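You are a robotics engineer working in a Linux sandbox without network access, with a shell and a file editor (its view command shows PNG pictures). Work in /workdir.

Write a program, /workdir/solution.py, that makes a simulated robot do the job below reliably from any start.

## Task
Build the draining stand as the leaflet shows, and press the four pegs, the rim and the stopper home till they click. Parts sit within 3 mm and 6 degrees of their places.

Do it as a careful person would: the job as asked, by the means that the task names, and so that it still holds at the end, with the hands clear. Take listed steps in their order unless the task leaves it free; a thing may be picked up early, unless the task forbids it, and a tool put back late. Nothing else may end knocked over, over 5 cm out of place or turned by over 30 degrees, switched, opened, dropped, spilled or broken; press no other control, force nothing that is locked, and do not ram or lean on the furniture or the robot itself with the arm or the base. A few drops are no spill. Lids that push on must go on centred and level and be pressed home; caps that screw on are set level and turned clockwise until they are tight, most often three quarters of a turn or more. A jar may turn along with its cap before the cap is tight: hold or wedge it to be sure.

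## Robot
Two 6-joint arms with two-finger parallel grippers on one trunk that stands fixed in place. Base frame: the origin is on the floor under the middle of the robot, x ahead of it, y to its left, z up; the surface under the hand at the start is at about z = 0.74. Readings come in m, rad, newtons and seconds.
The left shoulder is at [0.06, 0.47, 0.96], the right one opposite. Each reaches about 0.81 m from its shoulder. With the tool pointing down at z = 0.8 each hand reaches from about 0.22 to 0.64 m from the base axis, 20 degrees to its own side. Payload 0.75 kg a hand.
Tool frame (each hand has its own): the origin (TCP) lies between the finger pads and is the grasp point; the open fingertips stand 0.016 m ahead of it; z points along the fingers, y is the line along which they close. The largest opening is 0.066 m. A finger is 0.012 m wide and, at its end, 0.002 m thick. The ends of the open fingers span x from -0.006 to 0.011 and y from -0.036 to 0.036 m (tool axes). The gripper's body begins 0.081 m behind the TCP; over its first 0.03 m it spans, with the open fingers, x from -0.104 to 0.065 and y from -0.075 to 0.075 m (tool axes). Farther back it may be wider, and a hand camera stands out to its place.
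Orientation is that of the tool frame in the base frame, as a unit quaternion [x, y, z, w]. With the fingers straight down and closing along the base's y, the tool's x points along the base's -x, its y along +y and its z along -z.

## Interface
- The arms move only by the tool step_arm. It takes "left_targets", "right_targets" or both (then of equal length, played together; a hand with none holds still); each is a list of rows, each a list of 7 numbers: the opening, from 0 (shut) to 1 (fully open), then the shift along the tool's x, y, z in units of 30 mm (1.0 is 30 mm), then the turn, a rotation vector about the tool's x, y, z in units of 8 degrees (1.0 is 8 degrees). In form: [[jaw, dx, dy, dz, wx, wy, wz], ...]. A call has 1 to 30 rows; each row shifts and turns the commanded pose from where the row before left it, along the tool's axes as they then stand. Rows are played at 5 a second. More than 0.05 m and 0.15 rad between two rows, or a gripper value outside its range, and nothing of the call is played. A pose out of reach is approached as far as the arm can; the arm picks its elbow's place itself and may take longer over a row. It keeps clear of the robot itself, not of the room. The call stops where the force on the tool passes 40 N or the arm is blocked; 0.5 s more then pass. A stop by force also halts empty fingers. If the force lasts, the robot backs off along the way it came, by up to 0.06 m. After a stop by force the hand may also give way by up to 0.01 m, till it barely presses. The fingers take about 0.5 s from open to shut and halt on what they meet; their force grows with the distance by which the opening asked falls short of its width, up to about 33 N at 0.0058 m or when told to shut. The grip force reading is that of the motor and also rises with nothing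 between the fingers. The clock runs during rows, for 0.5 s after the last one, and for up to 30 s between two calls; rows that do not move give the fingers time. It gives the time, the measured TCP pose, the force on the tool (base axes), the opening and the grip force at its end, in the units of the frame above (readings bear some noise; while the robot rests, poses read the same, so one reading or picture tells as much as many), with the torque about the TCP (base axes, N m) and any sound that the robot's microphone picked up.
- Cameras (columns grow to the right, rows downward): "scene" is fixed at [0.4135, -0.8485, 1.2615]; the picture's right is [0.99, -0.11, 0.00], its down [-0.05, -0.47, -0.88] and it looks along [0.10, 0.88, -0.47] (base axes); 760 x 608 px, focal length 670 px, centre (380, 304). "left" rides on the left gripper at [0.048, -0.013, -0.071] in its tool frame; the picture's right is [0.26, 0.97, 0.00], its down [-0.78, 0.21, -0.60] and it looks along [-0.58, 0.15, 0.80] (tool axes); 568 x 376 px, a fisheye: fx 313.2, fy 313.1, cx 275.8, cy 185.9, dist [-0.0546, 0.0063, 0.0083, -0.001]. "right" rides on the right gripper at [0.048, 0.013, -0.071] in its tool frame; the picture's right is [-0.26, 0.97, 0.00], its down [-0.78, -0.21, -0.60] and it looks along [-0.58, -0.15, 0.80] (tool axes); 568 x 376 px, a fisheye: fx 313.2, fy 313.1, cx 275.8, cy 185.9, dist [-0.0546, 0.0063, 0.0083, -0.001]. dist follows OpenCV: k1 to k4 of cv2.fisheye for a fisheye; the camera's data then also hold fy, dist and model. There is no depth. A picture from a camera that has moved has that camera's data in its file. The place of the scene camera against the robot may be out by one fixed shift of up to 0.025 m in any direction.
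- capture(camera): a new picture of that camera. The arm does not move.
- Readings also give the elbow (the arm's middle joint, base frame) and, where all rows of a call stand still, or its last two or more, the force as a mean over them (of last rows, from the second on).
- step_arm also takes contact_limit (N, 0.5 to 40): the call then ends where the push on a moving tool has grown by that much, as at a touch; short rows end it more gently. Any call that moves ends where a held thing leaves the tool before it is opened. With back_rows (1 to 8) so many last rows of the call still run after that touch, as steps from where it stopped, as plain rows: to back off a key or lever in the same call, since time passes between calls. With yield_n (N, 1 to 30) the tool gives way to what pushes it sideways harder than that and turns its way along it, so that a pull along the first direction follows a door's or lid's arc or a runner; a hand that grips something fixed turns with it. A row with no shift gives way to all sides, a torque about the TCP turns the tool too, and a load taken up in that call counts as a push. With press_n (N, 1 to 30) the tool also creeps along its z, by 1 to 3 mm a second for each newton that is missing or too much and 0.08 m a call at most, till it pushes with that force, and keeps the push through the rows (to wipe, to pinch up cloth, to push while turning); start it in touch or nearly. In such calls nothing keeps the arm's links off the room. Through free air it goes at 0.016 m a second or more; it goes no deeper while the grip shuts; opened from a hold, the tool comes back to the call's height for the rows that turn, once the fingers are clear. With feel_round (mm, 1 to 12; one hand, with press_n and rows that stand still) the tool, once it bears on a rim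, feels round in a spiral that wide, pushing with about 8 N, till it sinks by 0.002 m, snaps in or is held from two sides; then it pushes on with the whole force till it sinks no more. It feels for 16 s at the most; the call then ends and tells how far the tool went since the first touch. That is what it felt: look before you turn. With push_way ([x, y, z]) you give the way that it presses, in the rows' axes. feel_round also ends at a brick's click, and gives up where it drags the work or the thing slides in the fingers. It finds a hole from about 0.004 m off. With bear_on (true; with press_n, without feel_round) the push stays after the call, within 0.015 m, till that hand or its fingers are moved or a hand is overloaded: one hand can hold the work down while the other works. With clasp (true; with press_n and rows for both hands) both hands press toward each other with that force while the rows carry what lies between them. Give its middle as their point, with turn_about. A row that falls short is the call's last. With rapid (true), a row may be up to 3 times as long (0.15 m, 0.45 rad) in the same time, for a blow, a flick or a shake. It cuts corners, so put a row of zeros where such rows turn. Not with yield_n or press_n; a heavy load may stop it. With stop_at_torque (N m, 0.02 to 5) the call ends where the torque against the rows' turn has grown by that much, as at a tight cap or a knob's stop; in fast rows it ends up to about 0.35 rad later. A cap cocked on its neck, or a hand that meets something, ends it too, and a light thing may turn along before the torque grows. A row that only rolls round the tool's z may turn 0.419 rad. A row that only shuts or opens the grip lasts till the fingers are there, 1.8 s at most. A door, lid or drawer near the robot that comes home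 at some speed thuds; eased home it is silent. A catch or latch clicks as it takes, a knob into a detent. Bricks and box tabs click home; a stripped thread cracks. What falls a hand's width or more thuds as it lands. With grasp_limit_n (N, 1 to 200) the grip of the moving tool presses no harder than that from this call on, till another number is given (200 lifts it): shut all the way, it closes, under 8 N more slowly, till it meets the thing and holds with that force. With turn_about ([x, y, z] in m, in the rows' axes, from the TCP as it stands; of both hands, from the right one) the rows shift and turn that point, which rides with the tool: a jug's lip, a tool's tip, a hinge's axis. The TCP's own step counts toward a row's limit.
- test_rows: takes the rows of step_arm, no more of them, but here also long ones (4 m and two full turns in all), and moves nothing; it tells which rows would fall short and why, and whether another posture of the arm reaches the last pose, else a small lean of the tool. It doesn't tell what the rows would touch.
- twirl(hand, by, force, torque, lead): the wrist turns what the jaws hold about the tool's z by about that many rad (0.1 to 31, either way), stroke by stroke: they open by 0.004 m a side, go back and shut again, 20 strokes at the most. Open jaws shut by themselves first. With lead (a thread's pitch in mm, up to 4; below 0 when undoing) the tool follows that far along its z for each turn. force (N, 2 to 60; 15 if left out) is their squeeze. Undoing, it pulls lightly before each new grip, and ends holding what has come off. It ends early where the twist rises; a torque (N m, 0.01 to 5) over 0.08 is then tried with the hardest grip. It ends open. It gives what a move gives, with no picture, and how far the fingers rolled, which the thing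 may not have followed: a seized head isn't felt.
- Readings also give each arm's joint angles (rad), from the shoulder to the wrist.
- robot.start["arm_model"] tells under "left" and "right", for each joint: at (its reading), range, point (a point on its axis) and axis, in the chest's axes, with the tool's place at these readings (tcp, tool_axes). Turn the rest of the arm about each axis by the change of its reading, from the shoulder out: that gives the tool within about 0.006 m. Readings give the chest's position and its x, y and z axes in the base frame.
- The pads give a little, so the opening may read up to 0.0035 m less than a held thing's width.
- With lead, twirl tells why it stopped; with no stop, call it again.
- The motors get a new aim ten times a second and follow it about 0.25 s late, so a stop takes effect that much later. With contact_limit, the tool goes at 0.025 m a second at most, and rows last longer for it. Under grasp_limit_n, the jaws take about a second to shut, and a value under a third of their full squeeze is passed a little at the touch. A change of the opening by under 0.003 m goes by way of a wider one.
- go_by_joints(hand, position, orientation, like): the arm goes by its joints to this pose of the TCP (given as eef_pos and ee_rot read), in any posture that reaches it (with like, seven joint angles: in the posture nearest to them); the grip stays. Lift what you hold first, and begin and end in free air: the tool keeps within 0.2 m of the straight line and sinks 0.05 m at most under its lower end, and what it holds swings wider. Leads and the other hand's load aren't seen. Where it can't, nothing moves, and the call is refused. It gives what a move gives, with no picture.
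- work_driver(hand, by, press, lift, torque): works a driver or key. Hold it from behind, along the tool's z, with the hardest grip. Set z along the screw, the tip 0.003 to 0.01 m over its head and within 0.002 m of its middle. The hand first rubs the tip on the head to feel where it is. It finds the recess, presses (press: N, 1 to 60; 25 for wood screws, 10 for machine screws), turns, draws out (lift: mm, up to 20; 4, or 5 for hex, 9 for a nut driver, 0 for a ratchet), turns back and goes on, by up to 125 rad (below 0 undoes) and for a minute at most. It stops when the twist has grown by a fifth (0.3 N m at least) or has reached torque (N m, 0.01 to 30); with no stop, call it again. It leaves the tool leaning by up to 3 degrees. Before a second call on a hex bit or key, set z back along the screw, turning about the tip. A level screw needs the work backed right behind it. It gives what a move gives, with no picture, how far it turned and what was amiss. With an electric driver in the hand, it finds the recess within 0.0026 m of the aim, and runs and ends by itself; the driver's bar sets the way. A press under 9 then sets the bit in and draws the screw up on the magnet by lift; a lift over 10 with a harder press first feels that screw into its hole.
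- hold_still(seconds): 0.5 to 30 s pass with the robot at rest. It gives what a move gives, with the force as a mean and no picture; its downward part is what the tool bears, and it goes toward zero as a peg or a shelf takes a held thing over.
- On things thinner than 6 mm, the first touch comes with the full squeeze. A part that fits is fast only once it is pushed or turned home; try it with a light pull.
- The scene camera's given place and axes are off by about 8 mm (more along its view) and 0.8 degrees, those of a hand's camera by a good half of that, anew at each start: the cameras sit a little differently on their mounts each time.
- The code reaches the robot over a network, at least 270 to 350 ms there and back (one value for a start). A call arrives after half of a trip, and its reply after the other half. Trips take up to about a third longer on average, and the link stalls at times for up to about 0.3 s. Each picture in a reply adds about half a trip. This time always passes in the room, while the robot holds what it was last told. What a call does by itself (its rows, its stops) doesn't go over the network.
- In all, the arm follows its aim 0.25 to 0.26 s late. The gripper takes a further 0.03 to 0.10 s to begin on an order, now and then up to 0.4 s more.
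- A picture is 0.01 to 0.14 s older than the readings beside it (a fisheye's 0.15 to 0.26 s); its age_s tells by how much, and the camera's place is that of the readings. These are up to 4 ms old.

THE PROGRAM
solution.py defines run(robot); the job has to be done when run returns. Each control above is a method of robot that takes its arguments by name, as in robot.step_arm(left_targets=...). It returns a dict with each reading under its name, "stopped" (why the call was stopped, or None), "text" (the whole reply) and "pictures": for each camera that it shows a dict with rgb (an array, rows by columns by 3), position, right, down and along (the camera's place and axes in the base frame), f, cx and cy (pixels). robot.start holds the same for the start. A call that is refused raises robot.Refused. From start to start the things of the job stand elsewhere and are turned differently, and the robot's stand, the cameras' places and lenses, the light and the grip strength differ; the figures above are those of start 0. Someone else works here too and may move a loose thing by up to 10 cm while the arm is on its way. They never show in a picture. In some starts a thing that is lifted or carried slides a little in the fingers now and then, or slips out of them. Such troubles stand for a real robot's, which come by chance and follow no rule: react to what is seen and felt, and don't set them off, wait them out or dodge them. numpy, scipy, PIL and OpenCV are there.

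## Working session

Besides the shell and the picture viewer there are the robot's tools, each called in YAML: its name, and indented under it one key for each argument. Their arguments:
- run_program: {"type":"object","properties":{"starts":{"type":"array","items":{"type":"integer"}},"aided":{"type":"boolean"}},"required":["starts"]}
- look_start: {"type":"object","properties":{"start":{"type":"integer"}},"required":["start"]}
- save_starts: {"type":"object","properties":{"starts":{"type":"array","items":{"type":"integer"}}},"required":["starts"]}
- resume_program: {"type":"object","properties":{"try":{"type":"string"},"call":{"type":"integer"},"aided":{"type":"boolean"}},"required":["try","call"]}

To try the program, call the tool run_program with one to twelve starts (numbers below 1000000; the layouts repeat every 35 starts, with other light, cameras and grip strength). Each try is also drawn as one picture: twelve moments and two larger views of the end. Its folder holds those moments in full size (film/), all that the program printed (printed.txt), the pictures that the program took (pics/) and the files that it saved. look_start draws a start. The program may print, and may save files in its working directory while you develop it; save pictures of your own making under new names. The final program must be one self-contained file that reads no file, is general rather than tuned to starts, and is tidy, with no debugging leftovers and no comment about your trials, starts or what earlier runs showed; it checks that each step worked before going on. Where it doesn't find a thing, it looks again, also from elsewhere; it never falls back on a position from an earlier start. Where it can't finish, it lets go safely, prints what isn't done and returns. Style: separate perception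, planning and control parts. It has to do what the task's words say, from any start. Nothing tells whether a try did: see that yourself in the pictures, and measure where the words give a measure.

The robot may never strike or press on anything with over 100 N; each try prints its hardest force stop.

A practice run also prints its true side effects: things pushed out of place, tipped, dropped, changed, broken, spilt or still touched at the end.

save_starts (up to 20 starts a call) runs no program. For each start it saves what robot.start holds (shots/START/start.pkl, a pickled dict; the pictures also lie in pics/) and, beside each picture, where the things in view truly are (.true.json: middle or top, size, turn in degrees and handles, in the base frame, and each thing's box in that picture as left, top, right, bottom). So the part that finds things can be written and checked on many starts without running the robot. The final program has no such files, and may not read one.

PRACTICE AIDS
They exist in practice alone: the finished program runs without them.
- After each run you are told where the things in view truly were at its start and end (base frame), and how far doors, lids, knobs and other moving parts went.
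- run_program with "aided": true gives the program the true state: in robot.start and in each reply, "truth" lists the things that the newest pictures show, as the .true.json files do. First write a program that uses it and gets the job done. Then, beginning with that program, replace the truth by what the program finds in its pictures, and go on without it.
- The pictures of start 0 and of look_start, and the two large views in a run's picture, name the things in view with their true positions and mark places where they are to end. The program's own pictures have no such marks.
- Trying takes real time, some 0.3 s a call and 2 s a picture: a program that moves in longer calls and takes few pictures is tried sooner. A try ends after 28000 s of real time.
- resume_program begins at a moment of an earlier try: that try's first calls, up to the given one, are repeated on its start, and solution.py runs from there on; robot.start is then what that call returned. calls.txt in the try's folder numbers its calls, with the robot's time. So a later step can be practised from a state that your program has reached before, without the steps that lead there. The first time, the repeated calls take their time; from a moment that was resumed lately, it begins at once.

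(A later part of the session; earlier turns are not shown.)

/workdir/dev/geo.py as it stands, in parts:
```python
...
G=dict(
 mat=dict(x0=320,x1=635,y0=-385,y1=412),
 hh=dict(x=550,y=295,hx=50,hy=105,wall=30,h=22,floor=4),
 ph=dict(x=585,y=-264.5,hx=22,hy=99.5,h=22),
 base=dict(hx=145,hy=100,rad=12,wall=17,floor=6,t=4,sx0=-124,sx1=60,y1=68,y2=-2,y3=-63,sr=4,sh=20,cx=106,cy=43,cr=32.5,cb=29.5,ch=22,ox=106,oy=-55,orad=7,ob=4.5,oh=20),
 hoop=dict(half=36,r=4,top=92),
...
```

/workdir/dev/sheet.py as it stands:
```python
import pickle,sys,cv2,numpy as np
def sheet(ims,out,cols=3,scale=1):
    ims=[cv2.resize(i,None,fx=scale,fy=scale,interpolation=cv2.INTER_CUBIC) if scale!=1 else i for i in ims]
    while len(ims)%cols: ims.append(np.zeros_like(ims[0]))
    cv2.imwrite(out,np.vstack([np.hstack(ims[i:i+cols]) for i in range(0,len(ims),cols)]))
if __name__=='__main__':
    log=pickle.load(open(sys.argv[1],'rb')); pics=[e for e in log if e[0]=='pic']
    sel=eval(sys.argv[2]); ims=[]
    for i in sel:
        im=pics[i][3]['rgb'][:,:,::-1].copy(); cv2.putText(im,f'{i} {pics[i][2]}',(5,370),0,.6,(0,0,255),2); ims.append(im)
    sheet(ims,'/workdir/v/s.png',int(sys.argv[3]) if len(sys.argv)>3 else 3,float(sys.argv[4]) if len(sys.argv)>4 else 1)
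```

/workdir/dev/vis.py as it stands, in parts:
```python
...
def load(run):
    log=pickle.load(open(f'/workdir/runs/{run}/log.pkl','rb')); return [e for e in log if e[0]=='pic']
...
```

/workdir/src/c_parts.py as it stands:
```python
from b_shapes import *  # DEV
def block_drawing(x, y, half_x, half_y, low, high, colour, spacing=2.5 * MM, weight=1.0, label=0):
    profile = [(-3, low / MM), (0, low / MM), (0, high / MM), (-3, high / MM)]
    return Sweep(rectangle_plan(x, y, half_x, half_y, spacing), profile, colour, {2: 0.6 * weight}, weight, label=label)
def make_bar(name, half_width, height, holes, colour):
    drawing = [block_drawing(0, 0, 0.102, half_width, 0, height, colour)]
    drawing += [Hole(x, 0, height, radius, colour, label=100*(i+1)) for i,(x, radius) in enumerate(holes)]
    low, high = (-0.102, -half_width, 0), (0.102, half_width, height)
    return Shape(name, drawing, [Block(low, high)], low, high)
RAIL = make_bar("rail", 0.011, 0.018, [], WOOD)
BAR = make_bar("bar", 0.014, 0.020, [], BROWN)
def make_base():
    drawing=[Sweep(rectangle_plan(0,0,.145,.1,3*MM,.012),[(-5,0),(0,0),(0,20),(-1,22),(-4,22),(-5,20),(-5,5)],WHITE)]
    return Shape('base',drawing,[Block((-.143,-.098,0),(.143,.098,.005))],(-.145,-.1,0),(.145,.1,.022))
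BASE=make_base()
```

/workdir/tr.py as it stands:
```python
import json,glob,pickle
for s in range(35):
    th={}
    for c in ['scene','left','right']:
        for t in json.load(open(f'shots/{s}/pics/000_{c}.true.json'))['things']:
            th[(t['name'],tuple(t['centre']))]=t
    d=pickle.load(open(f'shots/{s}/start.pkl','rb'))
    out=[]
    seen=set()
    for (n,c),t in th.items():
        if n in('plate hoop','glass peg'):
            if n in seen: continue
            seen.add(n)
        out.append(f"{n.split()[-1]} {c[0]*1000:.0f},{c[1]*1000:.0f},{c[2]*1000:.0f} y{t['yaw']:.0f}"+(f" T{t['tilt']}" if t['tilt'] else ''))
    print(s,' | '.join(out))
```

```bash
cd /workdir && python3 tr.py; cat dev/em.py dev/ba.py dev/fr.py; python3 -c "
import pickle;print(pickle.load(open('dev/G.pkl','rb')))"
```

```text
0 base 525,65,763 y-90 | rail 365,330,761 y-90 | rail 420,330,761 y-90 | bar 329,7,762 y-90 | hoop 550,435,802 y-90 | grid 381,-257,756 y-68 | sleeve 498,-407,768 y174 T90 | peg 585,-147,806 y-90
1 base 530,15,763 y-90 | rail 584,465,749 y175 | rail 376,372,761 y62 | bar 375,14,762 y-90 | hoop 553,385,802 y-90 | grid 489,-443,744 y70 | sleeve 570,-415,782 y83 | peg 591,-198,806 y-90
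2 base 525,15,763 y-90 | rail 322,240,761 y82 | rail 437,420,760 y96 T6 | bar 370,15,762 y-90 | hoop 550,385,802 y-90 | grid 520,-226,756 y6 | sleeve 523,-423,782 y57 | peg 585,-197,806 y-90
3 base 525,15,763 y-90 | rail 331,311,761 y-99 | rail 439,307,761 y94 | bar 370,15,762 y-90 | hoop 550,385,802 y-90 | grid 457,-296,756 y-17 | sleeve 433,-374,794 y-14 | peg 585,-197,806 y-90
4 base 525,15,763 y-90 | rail 551,455,749 y3 | rail 420,280,761 y-90 | bar 331,116,762 y-88 | hoop 550,385,802 y-90 | grid 597,-430,744 y-68 | sleeve 671,-305,782 y-178 | peg 585,-197,806 y-90
5 base 529,20,763 y-89 | rail 357,247,761 y-106 | rail 420,283,761 y-89 | bar 374,17,762 y-89 | hoop 548,390,802 y-89 | grid 412,-366,756 y-1 | sleeve 512,-288,794 y6 | peg 593,-192,806 y-89
6 base 471,112,763 y-90 | rail 482,574,749 y-8 | rail 365,376,761 y-90 | bar 304,170,762 y-83 | hoop 494,482,802 y-90 | grid 416,-352,744 y-38 | sleeve 633,-156,782 y163 | peg 532,-100,806 y-90
7 base 575,15,763 y-90 | rail 362,193,758 y-95 T29 | rail 461,303,761 y83 | bar 388,-43,762 y-83 | hoop 600,385,802 y-90 | grid 434,-228,756 y-41 | sleeve 594,-419,788 y105 T13 | peg 635,-197,806 y-90
8 base 525,15,763 y-90 | rail 365,280,761 y-90 | rail 420,280,761 y-90 | bar 370,15,762 y-90 | hoop 550,385,802 y-90 | grid 398,-308,756 y3 | sleeve 481,-283,794 y14 | peg 585,-197,806 y-90
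9 base 525,15,763 y-90 | rail 365,280,761 y-90 | rail 560,446,749 y-178 | bar 366,47,762 y-81 | hoop 550,385,802 y-90 | grid 505,-447,744 y-163 | sleeve 335,-129,794 y-120 | peg 585,-197,806 y-90
10 base 478,111,763 y-89 | rail 314,374,761 y-89 | rail 373,505,761 y-105 | bar 323,109,762 y-89 | hoop 497,481,802 y-89 | grid 437,-153,756 y-76 | sleeve 445,-350,768 y9 T90 | peg 541,-100,806 y-89
11 base 525,15,763 y-90 | rail 520,472,749 y178 | rail 329,330,761 y102 | bar 344,-17,762 y-71 | hoop 550,385,802 y-90 | grid 522,-195,756 y-94 | sleeve 673,-333,782 y109 | peg 585,-197,806 y-90
12 base 525,15,763 y-90 | rail 463,450,749 y176 | rail 420,280,761 y-90 | bar 370,15,762 y-90 | hoop 550,385,802 y-90 | grid 499,-176,756 y-23 | sleeve 384,-458,768 y177 T90 | peg 585,-197,806 y-90
13 base 522,33,763 y-90 | rail 479,477,749 y-15 | rail 339,397,761 y91 | bar 355,97,762 y-89 | hoop 544,403,802 y-90 | grid 709,-307,744 y36 | sleeve 486,-342,794 y-111 | peg 583,-179,806 y-90
14 base 521,35,763 y-91 | rail 339,373,761 y70 | rail 441,325,761 y-102 | bar 382,7,762 y-96 | hoop 551,405,802 y-91 | grid 412,-303,756 y5 | sleeve 431,-228,794 y13 | peg 578,-178,806 y-91
15 base 575,115,763 y-90 | rail 415,380,761 y-90 | rail 470,380,761 y-90 | bar 420,115,762 y-90 | hoop 600,485,802 y-90 | grid 395,-105,756 y59 | sleeve 540,-161,794 y-11 | peg 635,-97,806 y-90
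16 base 525,15,763 y-90 | rail 351,301,761 y-110 | rail 445,437,759 y-103 T6 | bar 334,-19,762 y-100 | hoop 550,385,802 y-90 | grid 494,-348,756 y109 | sleeve 590,-429,782 y-91 | peg 585,-197,806 y-90
17 base 519,7,763 y-89 | rail 356,271,761 y-89 | rail 411,271,761 y-89 | bar 364,6,762 y-89 | hoop 540,378,802 y-89 | grid 760,-293,744 y61 | sleeve 487,-357,794 y-134 | peg 581,-205,806 y-89
18 base 530,126,763 y-89 | rail 352,305,761 y107 | rail 443,444,761 y-93 | bar 346,61,762 y100 | hoop 547,496,802 y-89 | grid 413,-130,756 y83 | sleeve 514,-336,768 y-4 T90 | peg 594,-86,806 y-89
19 base 575,15,763 y-90 | rail 415,280,761 y-90 | rail 499,341,761 y-84 | bar 404,-27,762 y85 | hoop 600,385,802 y-90 | grid 584,-438,744 y-2 | sleeve 521,-290,794 y3 | peg 635,-197,806 y-90
20 base 525,65,763 y-90 | rail 364,206,761 y-89 | rail 481,495,749 y-7 | bar 350,-33,762 y-100 | hoop 550,435,802 y-90 | grid 318,-187,756 y-118 T31 | sleeve 446,-140,794 y178 | peg 585,-147,806 y-90
21 base 475,15,763 y-90 | rail 333,291,761 y97 | rail 403,279,761 y80 | bar 286,6,762 y-99 | hoop 500,385,802 y-90 | grid 460,-225,756 y72 | sleeve 458,-314,794 y-94 | peg 535,-197,806 y-90
22 base 525,15,763 y-90 | rail 365,280,761 y-90 | rail 455,278,761 y84 | bar 374,-4,762 y-78 | hoop 550,385,802 y-90 | grid 453,-197,756 y47 | sleeve 668,-315,782 y-19 | peg 585,-198,806 y-90
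23 base 526,49,763 y-90 | rail 344,404,761 y-80 | rail 419,313,761 y-90 | bar 371,48,762 y-90 | hoop 548,419,802 y-90 | grid 703,-228,744 y145 | sleeve 512,-197,794 y-78 | peg 588,-163,806 y-90
24 base 525,15,763 y-90 | rail 378,341,761 y71 | rail 617,455,749 y-178 | bar 370,15,762 y-90 | hoop 550,385,802 y-90 | grid 738,-403,744 y176 | sleeve 437,-464,768 y-176 T90 | peg 585,-197,806 y-90
25 base 525,15,763 y-90 | rail 340,315,761 y-108 | rail 421,319,761 y91 | bar 329,-80,762 y88 | hoop 550,385,802 y-90 | grid 713,-242,744 y-99 | sleeve 587,-431,782 y101 | peg 585,-197,806 y-90
26 base 525,15,763 y-90 | rail 343,314,761 y91 | rail 464,288,761 y88 | bar 370,15,762 y-90 | hoop 550,385,802 y-90 | grid 431,-402,751 y-140 T17 | sleeve 471,-284,794 y-5 | peg 585,-197,806 y-90
27 base 578,18,763 y-89 | rail 411,278,761 y-89 | rail 512,335,761 y97 | bar 382,-21,762 y82 | hoop 593,388,802 y-89 | grid 439,-170,756 y-9 | sleeve 680,-413,788 y-176 T13 | peg 644,-193,806 y-89
28 base 575,65,763 y-90 | rail 362,387,758 y95 T29 | rail 470,330,761 y-90 | bar 420,65,762 y-90 | hoop 600,435,802 y-90 | grid 392,-332,756 y29 | sleeve 538,-208,794 y-124 | peg 635,-147,806 y-90
29 base 541,-3,763 y96 | rail 368,337,761 y-85 | rail 603,456,749 y-12 | bar 370,15,762 y-90 | hoop 550,385,802 y-90 | grid 510,-399,751 y8 T19 | sleeve 490,-320,794 y-90 | peg 585,-197,806 y-90
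30 base 525,15,763 y-90 | rail 431,361,761 y99 | rail 573,450,749 y-171 | bar 349,-12,762 y-67 | hoop 550,385,802 y-90 | grid 391,-328,756 y-1 | sleeve 469,-364,794 y-173 | peg 585,-197,806 y-90
31 base 475,115,763 y-90 | rail 315,380,761 y-90 | rail 368,472,761 y97 | bar 271,75,762 y92 | hoop 500,485,802 y-90 | grid 685,-210,744 y4 | sleeve 383,-282,794 y-125 | peg 535,-97,806 y-90
32 base 520,18,763 y-90 | rail 362,320,761 y-96 | rail 438,450,758 y76 T5 | bar 365,17,762 y-90 | hoop 543,389,802 y-90 | grid 444,-214,756 y-92 | sleeve 473,-415,788 y-173 T13 | peg 581,-194,806 y-90
33 base 517,13,763 y-90 | rail 449,427,749 y-1 | rail 318,213,761 y89 | bar 350,-40,762 y-93 | hoop 541,383,802 y-90 | grid 497,-237,756 y49 | sleeve 666,-273,788 y60 T14 | peg 578,-200,806 y-90
34 base 525,15,763 y-90 | rail 334,291,761 y81 | rail 446,378,761 y84 | bar 359,-52,762 y-102 | hoop 550,385,802 y-90 | grid 668,-313,744 y-114 | sleeve 317,-442,768 y175 T90 | peg 585,-197,806 y-90
from vis import *
from k0 import Arm, pose as rpose
from scipy.optimize import least_squares
cams=pickle.load(open('cams.pkl','rb'))
for run,s in(('006_start15',15),('006_start8',8)):
  st=pickle.load(open(f'/workdir/shots/{s}/start.pkl','rb')); log=pickle.load(open(f'/workdir/runs/{run}/log.pkl','rb'))
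  pics=[];cmd=[]
  for e in log:
    if e[0]=='move': c=e[2]
    else: pics.append(e);cmd.append(c)
  for h in('left','right'):
    A=Arm(st['arm_model'][h]); M=inverse(rpose(st,h))@Picture(st['pictures'][h]).told
    D=[]
    for c in cams:
        if c[0]==run and pics[c[3]][1]==h and pics[c[3]][2][0]=='r':
            e=pics[c[3]]; told=pose(e[3]['position'],Rotation.from_matrix(np.array([e[3][k] for k in('right','down','along')]).T).as_matrix())
            q=A.ik(told@inverse(M),np.array(e[5][h+'_joint angles'])[[0,1,3,4,5,6]]); D.append((q,c[4],A.ik(cmd[c[3]],q)-q))
    if len(D)<10: continue
    def grav(q):
        T,J,ax,pt=A.fk(q,True); ms=[(0.8,(pt[1]+pt[2])/2,2),(0.8,(pt[2]+pt[4])/2,4),(1.0,T[:3,3]-.11*T[:3,2],6)]
        return np.array([sum(np.cross(c-pt[j],[0,0,-9.8*m])@ax[j] for m,c,k in ms if j<k) for j in range(6)])
    g=[grav(d[0]) for d in D]
    for name,use in(('mount',[0]),('+off',[0,1]),('+sag',[0,1,2]),('+lash',[0,1,2,3]),('+scale',[0,1,2,3,4]),('+world',[0,1,2,3,5]),('off+sag+scale',[0,1,2,4])):
        def res(x,raw=False):
            X=np.zeros((6,6)); X[use]=x.reshape(-1,6); r=[]
            for (q,T,e),gg in zip(D,g):
                P=nudged(np.eye(4),X[5])@A.fk(q+X[1]+X[2]*gg*.1+X[3]*np.tanh(e/.002)+X[4]*(q-[.6,.4,1.3,0,1.2,.6]))@nudged(np.eye(4),X[0])@M; r.append(difference(T,P))
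            r=np.array(r)
            return (r,X) if raw else np.r_[(r*[1e3,1e3,1e3,200,200,200]).ravel(),x*10]
        x=least_squares(res,np.zeros(6*len(use)),loss='soft_l1').x; r,X=res(x,True)
        print(run,h,name,len(D),'rms mm',1.48*np.median(np.abs(r[:,:3]),0)*1000,'deg',1.48*np.median(np.abs(r[:,3:]),0)/DEG)
        if name in('+sag','+scale'): print((X[use]*1000).round(1))
from geo import *
import copy,os
from scipy.spatial import cKDTree
if os.path.exists('G.pkl'): G=pickle.load(open('G.pkl','rb'))
for k,d in dict(base=dict(under=0,csh=20),peg=dict(tr=4),rail=dict(hd=0),bar=dict(hd=0)).items():
    for a,v in d.items(): G[k].setdefault(a,v)
cams=pickle.load(open('cams.pkl','rb')); L={r:load(r) for r in set(c[0] for c in cams)}
P=[]
for run,dx,dy,i,T in cams:
    p=Picture(L[run][i][3]); darkmask(p); p.pose=T; p.colours=p.colours.astype(np.float16); P.append(p)
del L
fixed={('hh','floor'),('base','floor'),('base','t'),('base','orad'),('hh','x'),('hh','y'),('ph','x'),('ph','y')}
keys=[(k,a) for k in G for a in G[k] if (k,a) not in fixed]
for it,reach in enumerate(eval(sys.argv[1])):
    S=build(G); S2={}
    for k,a in keys:
        g=copy.deepcopy(G); g[k][a]+=.003; S2[k,a]=build(g)[k]
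    n=len(keys)+7; H=np.zeros((n,n)); g=np.zeros(n); st=[]; back=[]
    for p,(run,dx,dy,i,_) in zip(P,cams):
        c16=p.colours; p.colours=c16.astype(np.float32)
        W=world(S,dx,dy); tr=fitcam(p,W,(reach,2),sig=(.05,.1))
        Js=[];rs=[];ws=[]
        for j,(s,T) in enumerate(W):
            t=trace(p,s,T,[b for k,b in enumerate(W) if k!=j],reach)
            if len(t.offset)<3: continue
            J=np.zeros((len(t.offset),n+6)); J[:,n:]=-np.c_[t.slope,np.cross(t.points-p.pose[:3,3],t.slope)]
            eye=carry(inverse(T),p.pose[:3,3])
            for c,(k,a) in enumerate(keys):
                if k!=s.name: continue
                e=Edges.join([x for el in S2[k,a].drawing for x in el.edges(eye)]); d,ix=cKDTree(e.point).query(t.edges.point)
                J[:,c]=np.where(d<2e-5,np.sum(((e.point[ix]-t.edges.point)@T[:3,:3].T)*t.slope,1)/.003,0)
            J[np.arange(len(J)),len(keys)+t.edges.colour]=(t.edges.kind==OUTLINE)
            Js.append(J);rs.append(t.offset);ws.append(t.strength*t.edges.weight/(1+(t.offset/max(.5,reach/3))**2)**2); st.append((s.name,t.agreement(),len(t.offset)))
        p.colours=c16
        J=np.vstack(Js);r=np.concatenate(rs);w=np.concatenate(ws); A=J.T@(J*w[:,None]); b=J.T@(w*r); C=np.linalg.inv(A[n:,n:]+np.eye(6)*100)
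        H+=A[:n,:n]-A[:n,n:]@C@A[n:,:n]; g+=b[:n]-A[:n,n:]@C@b[n:]; back.append((C,A[n:,:n],b[n:]))
    anchor=np.array([3000 if (k in('rail','bar') and a in('hx','hy','h')) else .3 for k,a in keys]+[30]*7)
    ref={('rail','hx'):102,('rail','hy'):11,('rail','h'):18,('bar','hx'):102,('bar','hy'):14,('bar','h'):20}
    g0=np.array([anchor[c]*(ref[k]-G[k[0]][k[1]]) if k in ref else 0 for c,k in enumerate(keys)]+[0]*7)
    x=np.linalg.solve(H+np.diag(anchor),g+g0)
    for c,(k,a) in enumerate(keys): G[k][a]=round(G[k][a]+float(x[c]),3)
    for p,(C,A,b) in zip(P,back): p.pose=nudged(p.pose,C@(b-A@x))
    print(it,'bias',x[-7:],{k:round(sum(a*m for q,a,m in st if q==k)/sum(m for q,a,m in st if q==k),2) for k in S},flush=True)
for k in G: print(k,{a:round(v,2) for a,v in G[k].items()})
pickle.dump(G,open('G.pkl','wb')); pickle.dump([c[:4]+(p.pose,) for c,p in zip(cams,P)],open('cams.pkl','wb'))
from vis import *
from e_kinematics import *
from k0 import pose as rpose
for run,s in(('006_start15',15),('006_start8',8)):
  st=pickle.load(open(f'/workdir/shots/{s}/start.pkl','rb')); log=pickle.load(open(f'/workdir/runs/{run}/log.pkl','rb'))
  for h in('left','right'):
    C=Chain(st['arm_model'][h],np.array(st['chest position'])); prev=rpose(st,h); D=[]; dj=[]
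    for e in log:
        if e[0]=='move' and e[1]==h:
            qc=C.backward(e[2]); q=C.backward(rpose(e[3],h)); qm=np.array(e[3][h+'_joint angles'])[MOVING_JOINTS]
            back=C.backward(nudged(e[2],difference(prev,e[2])*.05)); prev=e[2]
            if np.abs(q-qm).max()<.02: D.append((qc-q,qc-back,q,C.links(q))); dj.append(q-qm)
    E=np.array([d[0] for d in D])*1000; V=np.array([d[1] for d in D])*1000
    print(run,h,len(D),'reading resid',np.mean(dj,0)*1000,np.std(dj,0)*1000, C.upper,C.fore,C.hand,C.crook)
    reach=np.array([np.hypot(*(d[3][1]-C.shoulder)[:2]) for d in D])
    for j in range(6):
        o=[]
        for sg in(1,-1):
            m=V[:,j]*sg>3
            if m.sum()>3:
                k=np.polyfit(reach[m]-.5,E[m,j],1); o.append(f'{sg:+d}: n{m.sum():2d} med {np.median(E[m,j]):6.1f} sd {E[m,j].std():4.1f} slope/0.1m {k[0]/10:5.1f} res {np.std(E[m,j]-np.polyval(k,reach[m]-.5)):4.1f}')
        print('  j',j,' | '.join(o))
{'mat': {'x0': 320.162, 'x1': 638.49, 'y0': -383.26, 'y1': 413.628}, 'hh': {'x': 550, 'y': 295, 'hx': 50.092, 'hy': 105.23, 'wall': 30.447, 'h': 23.281, 'floor': 4}, 'ph': {'x': 585, 'y': -264.5, 'hx': 25.13, 'hy': 95.036, 'h': 21.201}, 'base': {'hx': 144.932, 'hy': 99.616, 'rad': 12.581, 'wall': 17.002, 'floor': 6, 't': 4, 'sx0': -125.558, 'sx1': 58.251, 'y1': 71.576, 'y2': 1.594, 'y3': -62.281, 'sr': 3.516, 'sh': 19.871, 'cx': 104.033, 'cy': 44.616, 'cr': 32.712, 'cb': 28.411, 'ch': 19.549, 'ox': 103.809, 'oy': -54.966, 'orad': 7, 'ob': 3.844, 'oh': 19.455, 'under': 3.149, 'csh': 20.934}, 'hoop': {'half': 34.893, 'r': 3.922, 'top': 89.801}, 'peg': {'r': 5.903, 'cr': 6.805, 'c0': 84.593, 'c1': 95.732, 'tr': 2.307}, 'rail': {'hr': 4.364, 'er': 4.326, 'e': 92.121, 'p': 28.037, 'hx': 102.022, 'hy': 11.13, 'h': 17.991, 'hd': 1.016},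 'bar': {'hr': 6.418, 'er': 4.482, 'e': 91.971, 'p': 43.953, 'hx': 101.995, 'hy': 14.02, 'h': 19.988, 'hd': 0.829}}
```

View /workdir/start0/pics/000_scene.png

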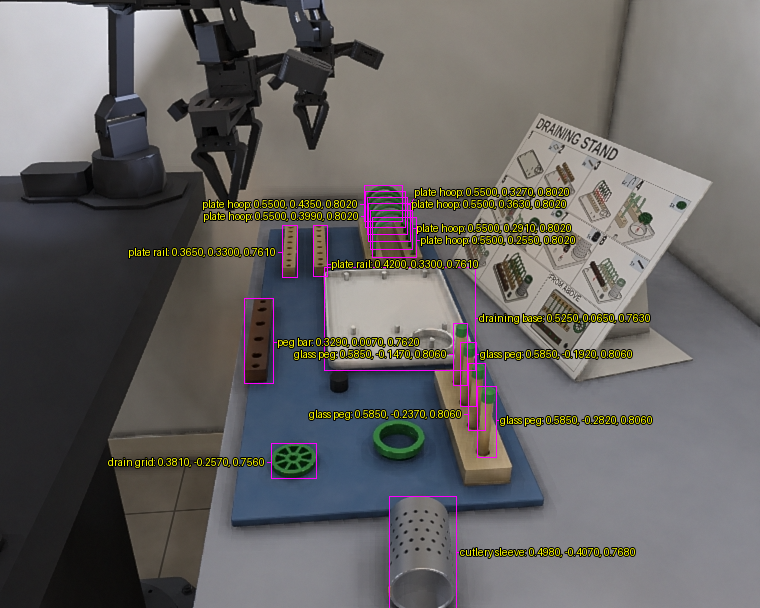

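```bash
cd /workdir && python3 dev/sheet.py runs/007_start15/log.pkl "range(0,12)" 3 && cp v/s.png v/s1.png && python3 dev/sheet.py runs/007_start15/log.pkl "range(12,24)" 3; cat solution.py
```

```text
import sys; sys.path.insert(0,'/workdir/dev')
from lib0 import *
def run(robot):
    log=[]; L=H(robot,'left',log); R=H(robot,'right',log)
    R.to(tool([.36,-.3,1.0])); R.to(tool([.42,-.16,1.03],90,55))
    for yaw in(0,-90,-135):
        L.to(tool([.42,.11,.95],yaw)); R.shot('other')
    L.to(tool([.42,.11,.95],0)); L.to(tool([.42,.11,.95],90));R.shot('other')
    R.to(tool([.42,-.04,1.0],90,55))
    L.to(tool([.42,.11,.98],90));R.shot('other')
    L.to(tool([.42,.11,.98],0));R.shot('other')
    L.to(tool([.35,.47,1.0]))
    R.to(tool([.36,-.3,1.0]))
    for p,yaw,lean in(([.36,-.3,.84],0,20),([.38,-.3,.82],0,40),([.42,-.3,.83],-30,10),([.45,-.28,.80],0,0),([.45,-.28,.86],60,0),([.45,-.33,.90],90,30),([.5,-.33,.90],0,0),([.59,-.34,.92],0,10),([.57,-.35,.88],30,20),([.59,-.31,.80],-10,20),([.57,-.33,.80],30,20),([.5,-.33,.95],30,20),([.5,-.2,.92],30,20),([.54,-.16,.88],0,0),([.48,-.16,.88],40,30),([.40,-.16,.86],0,40),([.395,-.105,.80],0,0),([.38,-.105,.80],30,30)):
        R.to(tool(p,yaw,lean),still=4); R.shot('r')
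    pickle.dump(log,open('log.pkl','wb'))
```

View /workdir/v/s1.png

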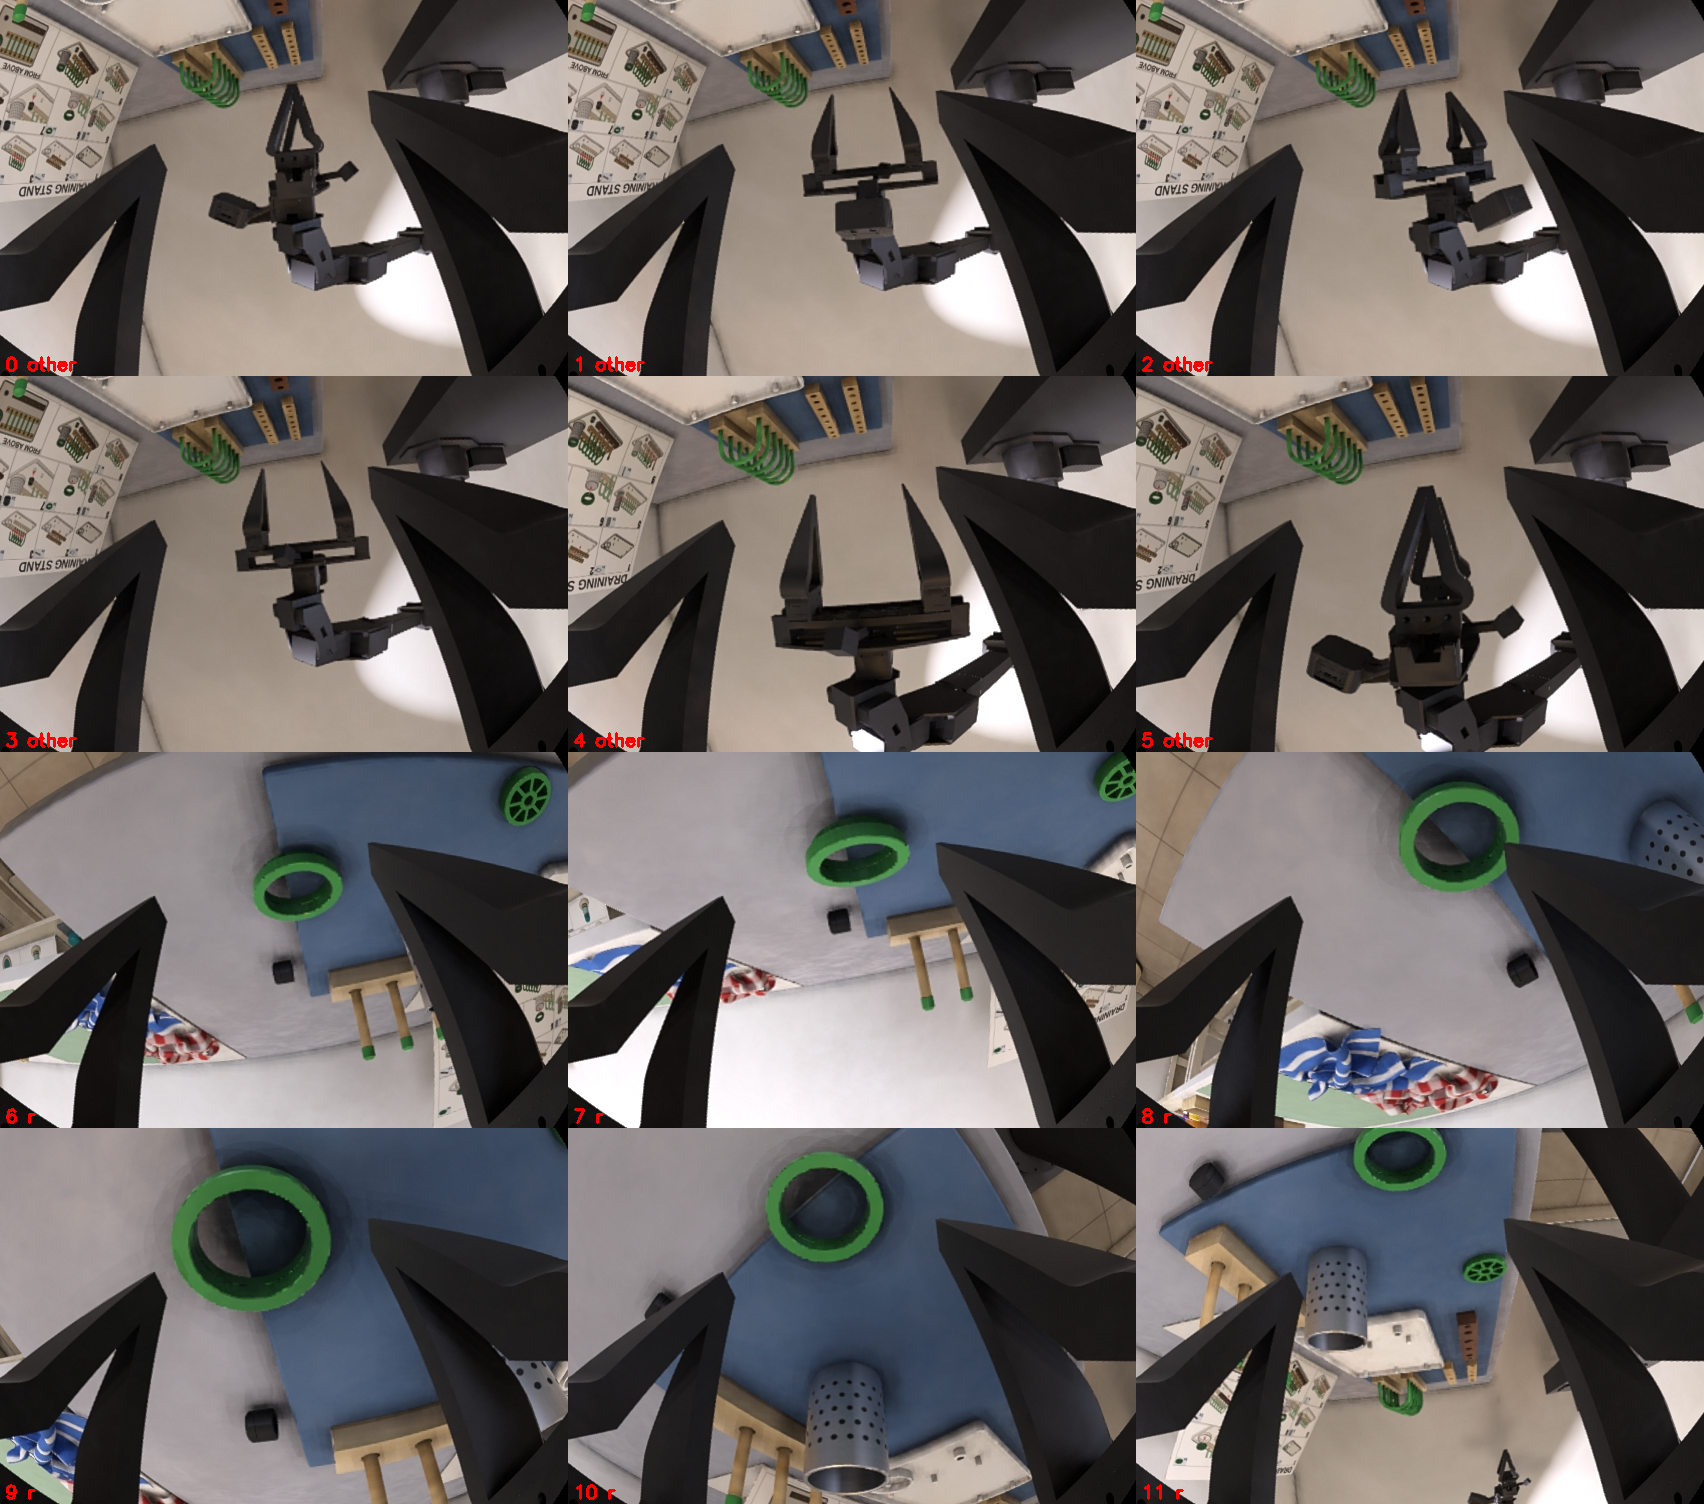

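View /workdir/v/s.png

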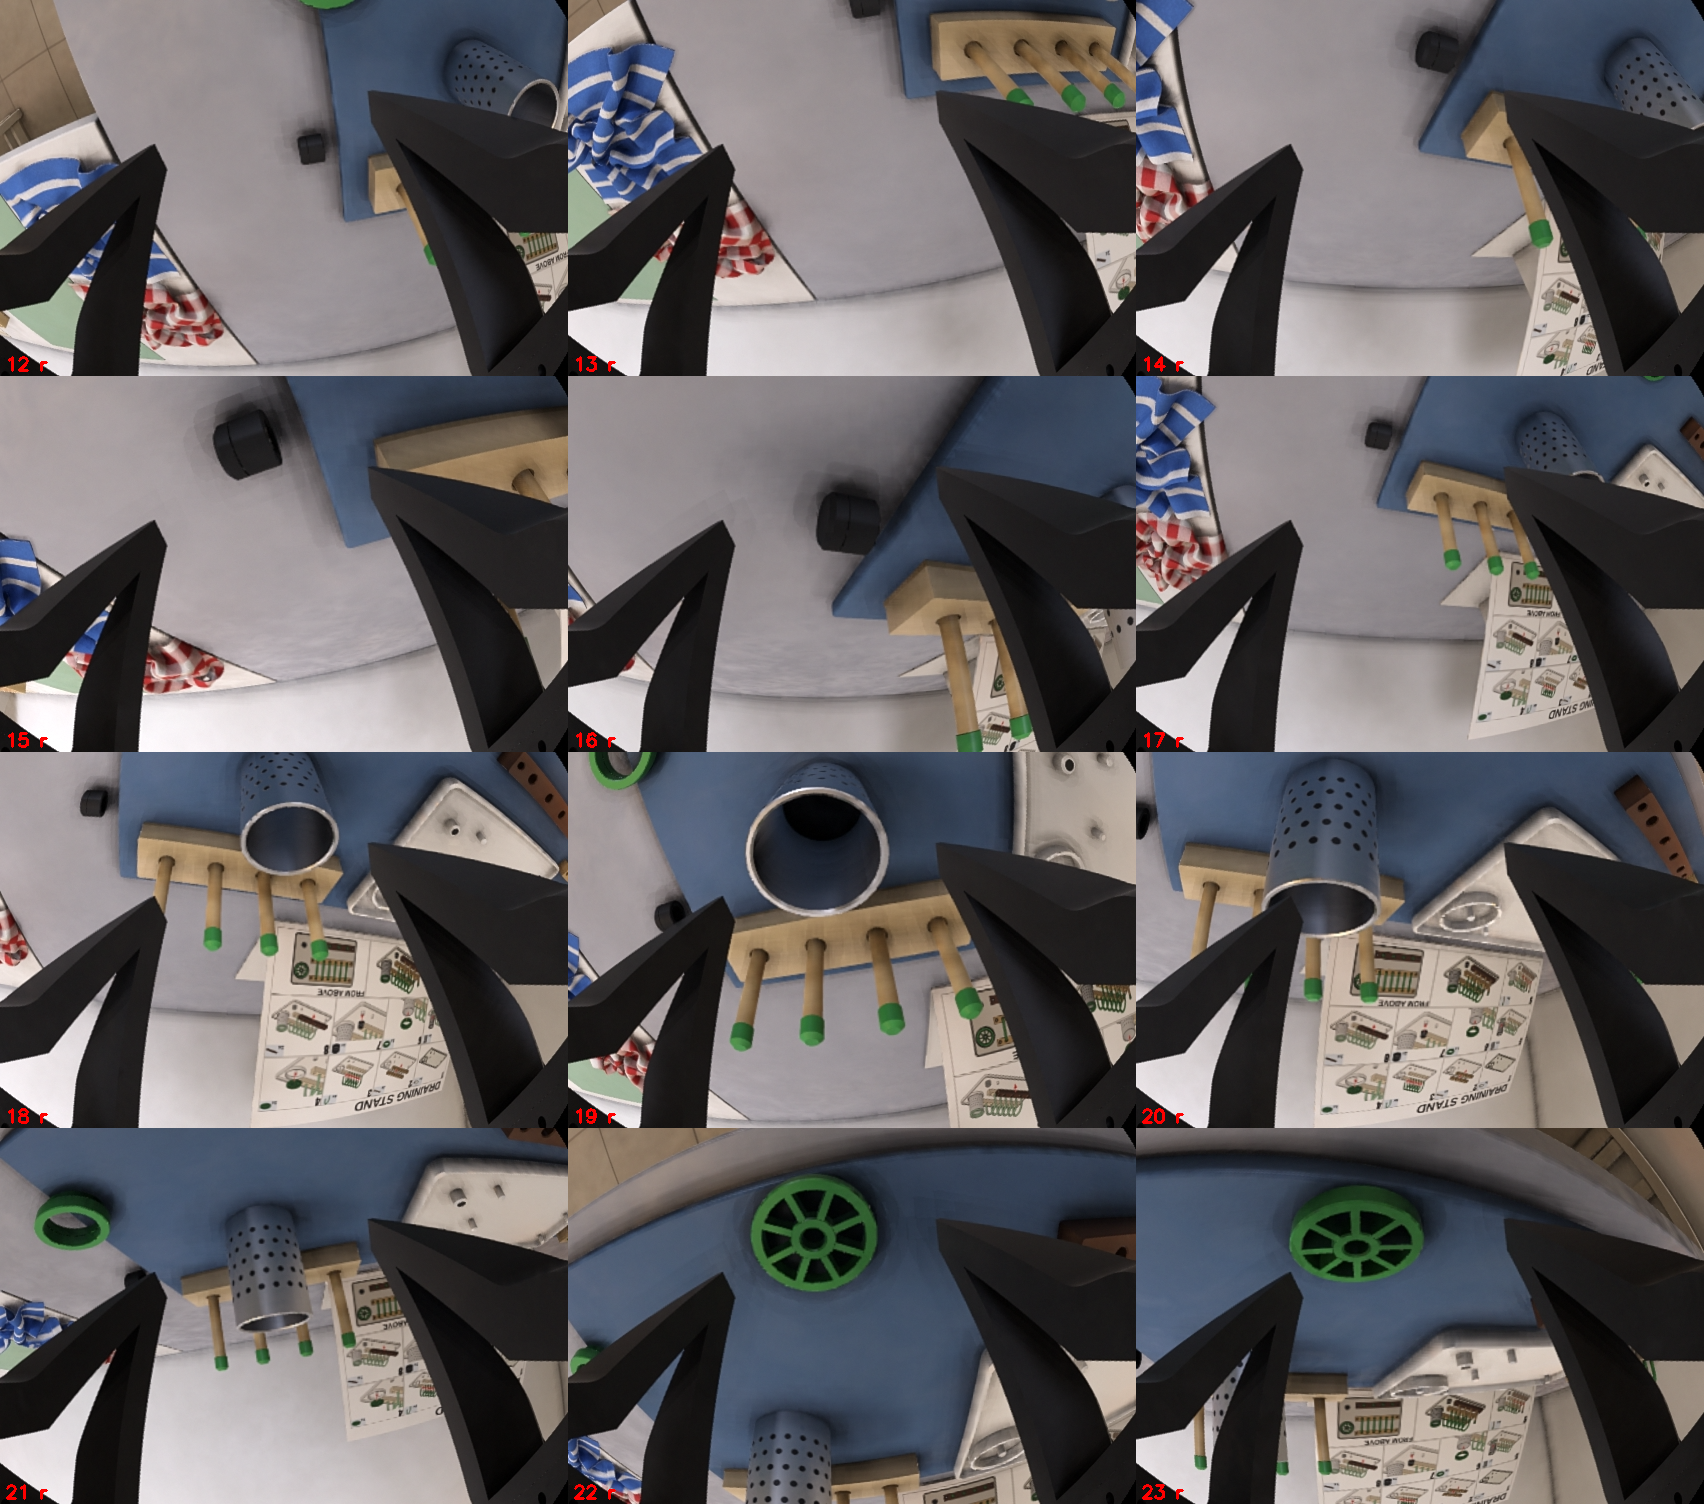

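```bash
cd /workdir && cat > dev/f0.py <<'E'
from vis import *
P=load('006_start15')
ims=[]
for i in (93,95,98,44):
    e=P[i]; im=(255*(e[3]['rgb'][:,:,::-1]/255.)**.55).astype(np.uint8); im=cv2.resize(im,None,fx=1.6,fy=1.6,interpolation=cv2.INTER_CUBIC)
    for x in range(0,568,50):
        for y in range(0,376,50): cv2.circle(im,(int(x*1.6),int(y*1.6)),2,(0,0,255),-1)
    cv2.putText(im,f"{i} {e[1]} {e[5][e[1]+'_finger_gap']}",(5,20),0,.6,(0,0,255),2); ims.append(im)
sheet(ims,'/workdir/v/s.png',2)
print([(i,P[i][5][P[i][1]+'_finger_gap']) for i in list(range(44,50))+list(range(93,99))])
E
cd dev && python3 f0.py
```

```text
[(44, 0.0662), (45, 0.053), (46, 0.0399), (47, 0.026), (48, 0.0131), (49, 0.0), (93, 0.0662), (94, 0.053), (95, 0.0399), (96, 0.0262), (97, 0.0131), (98, 0.0001)]
```

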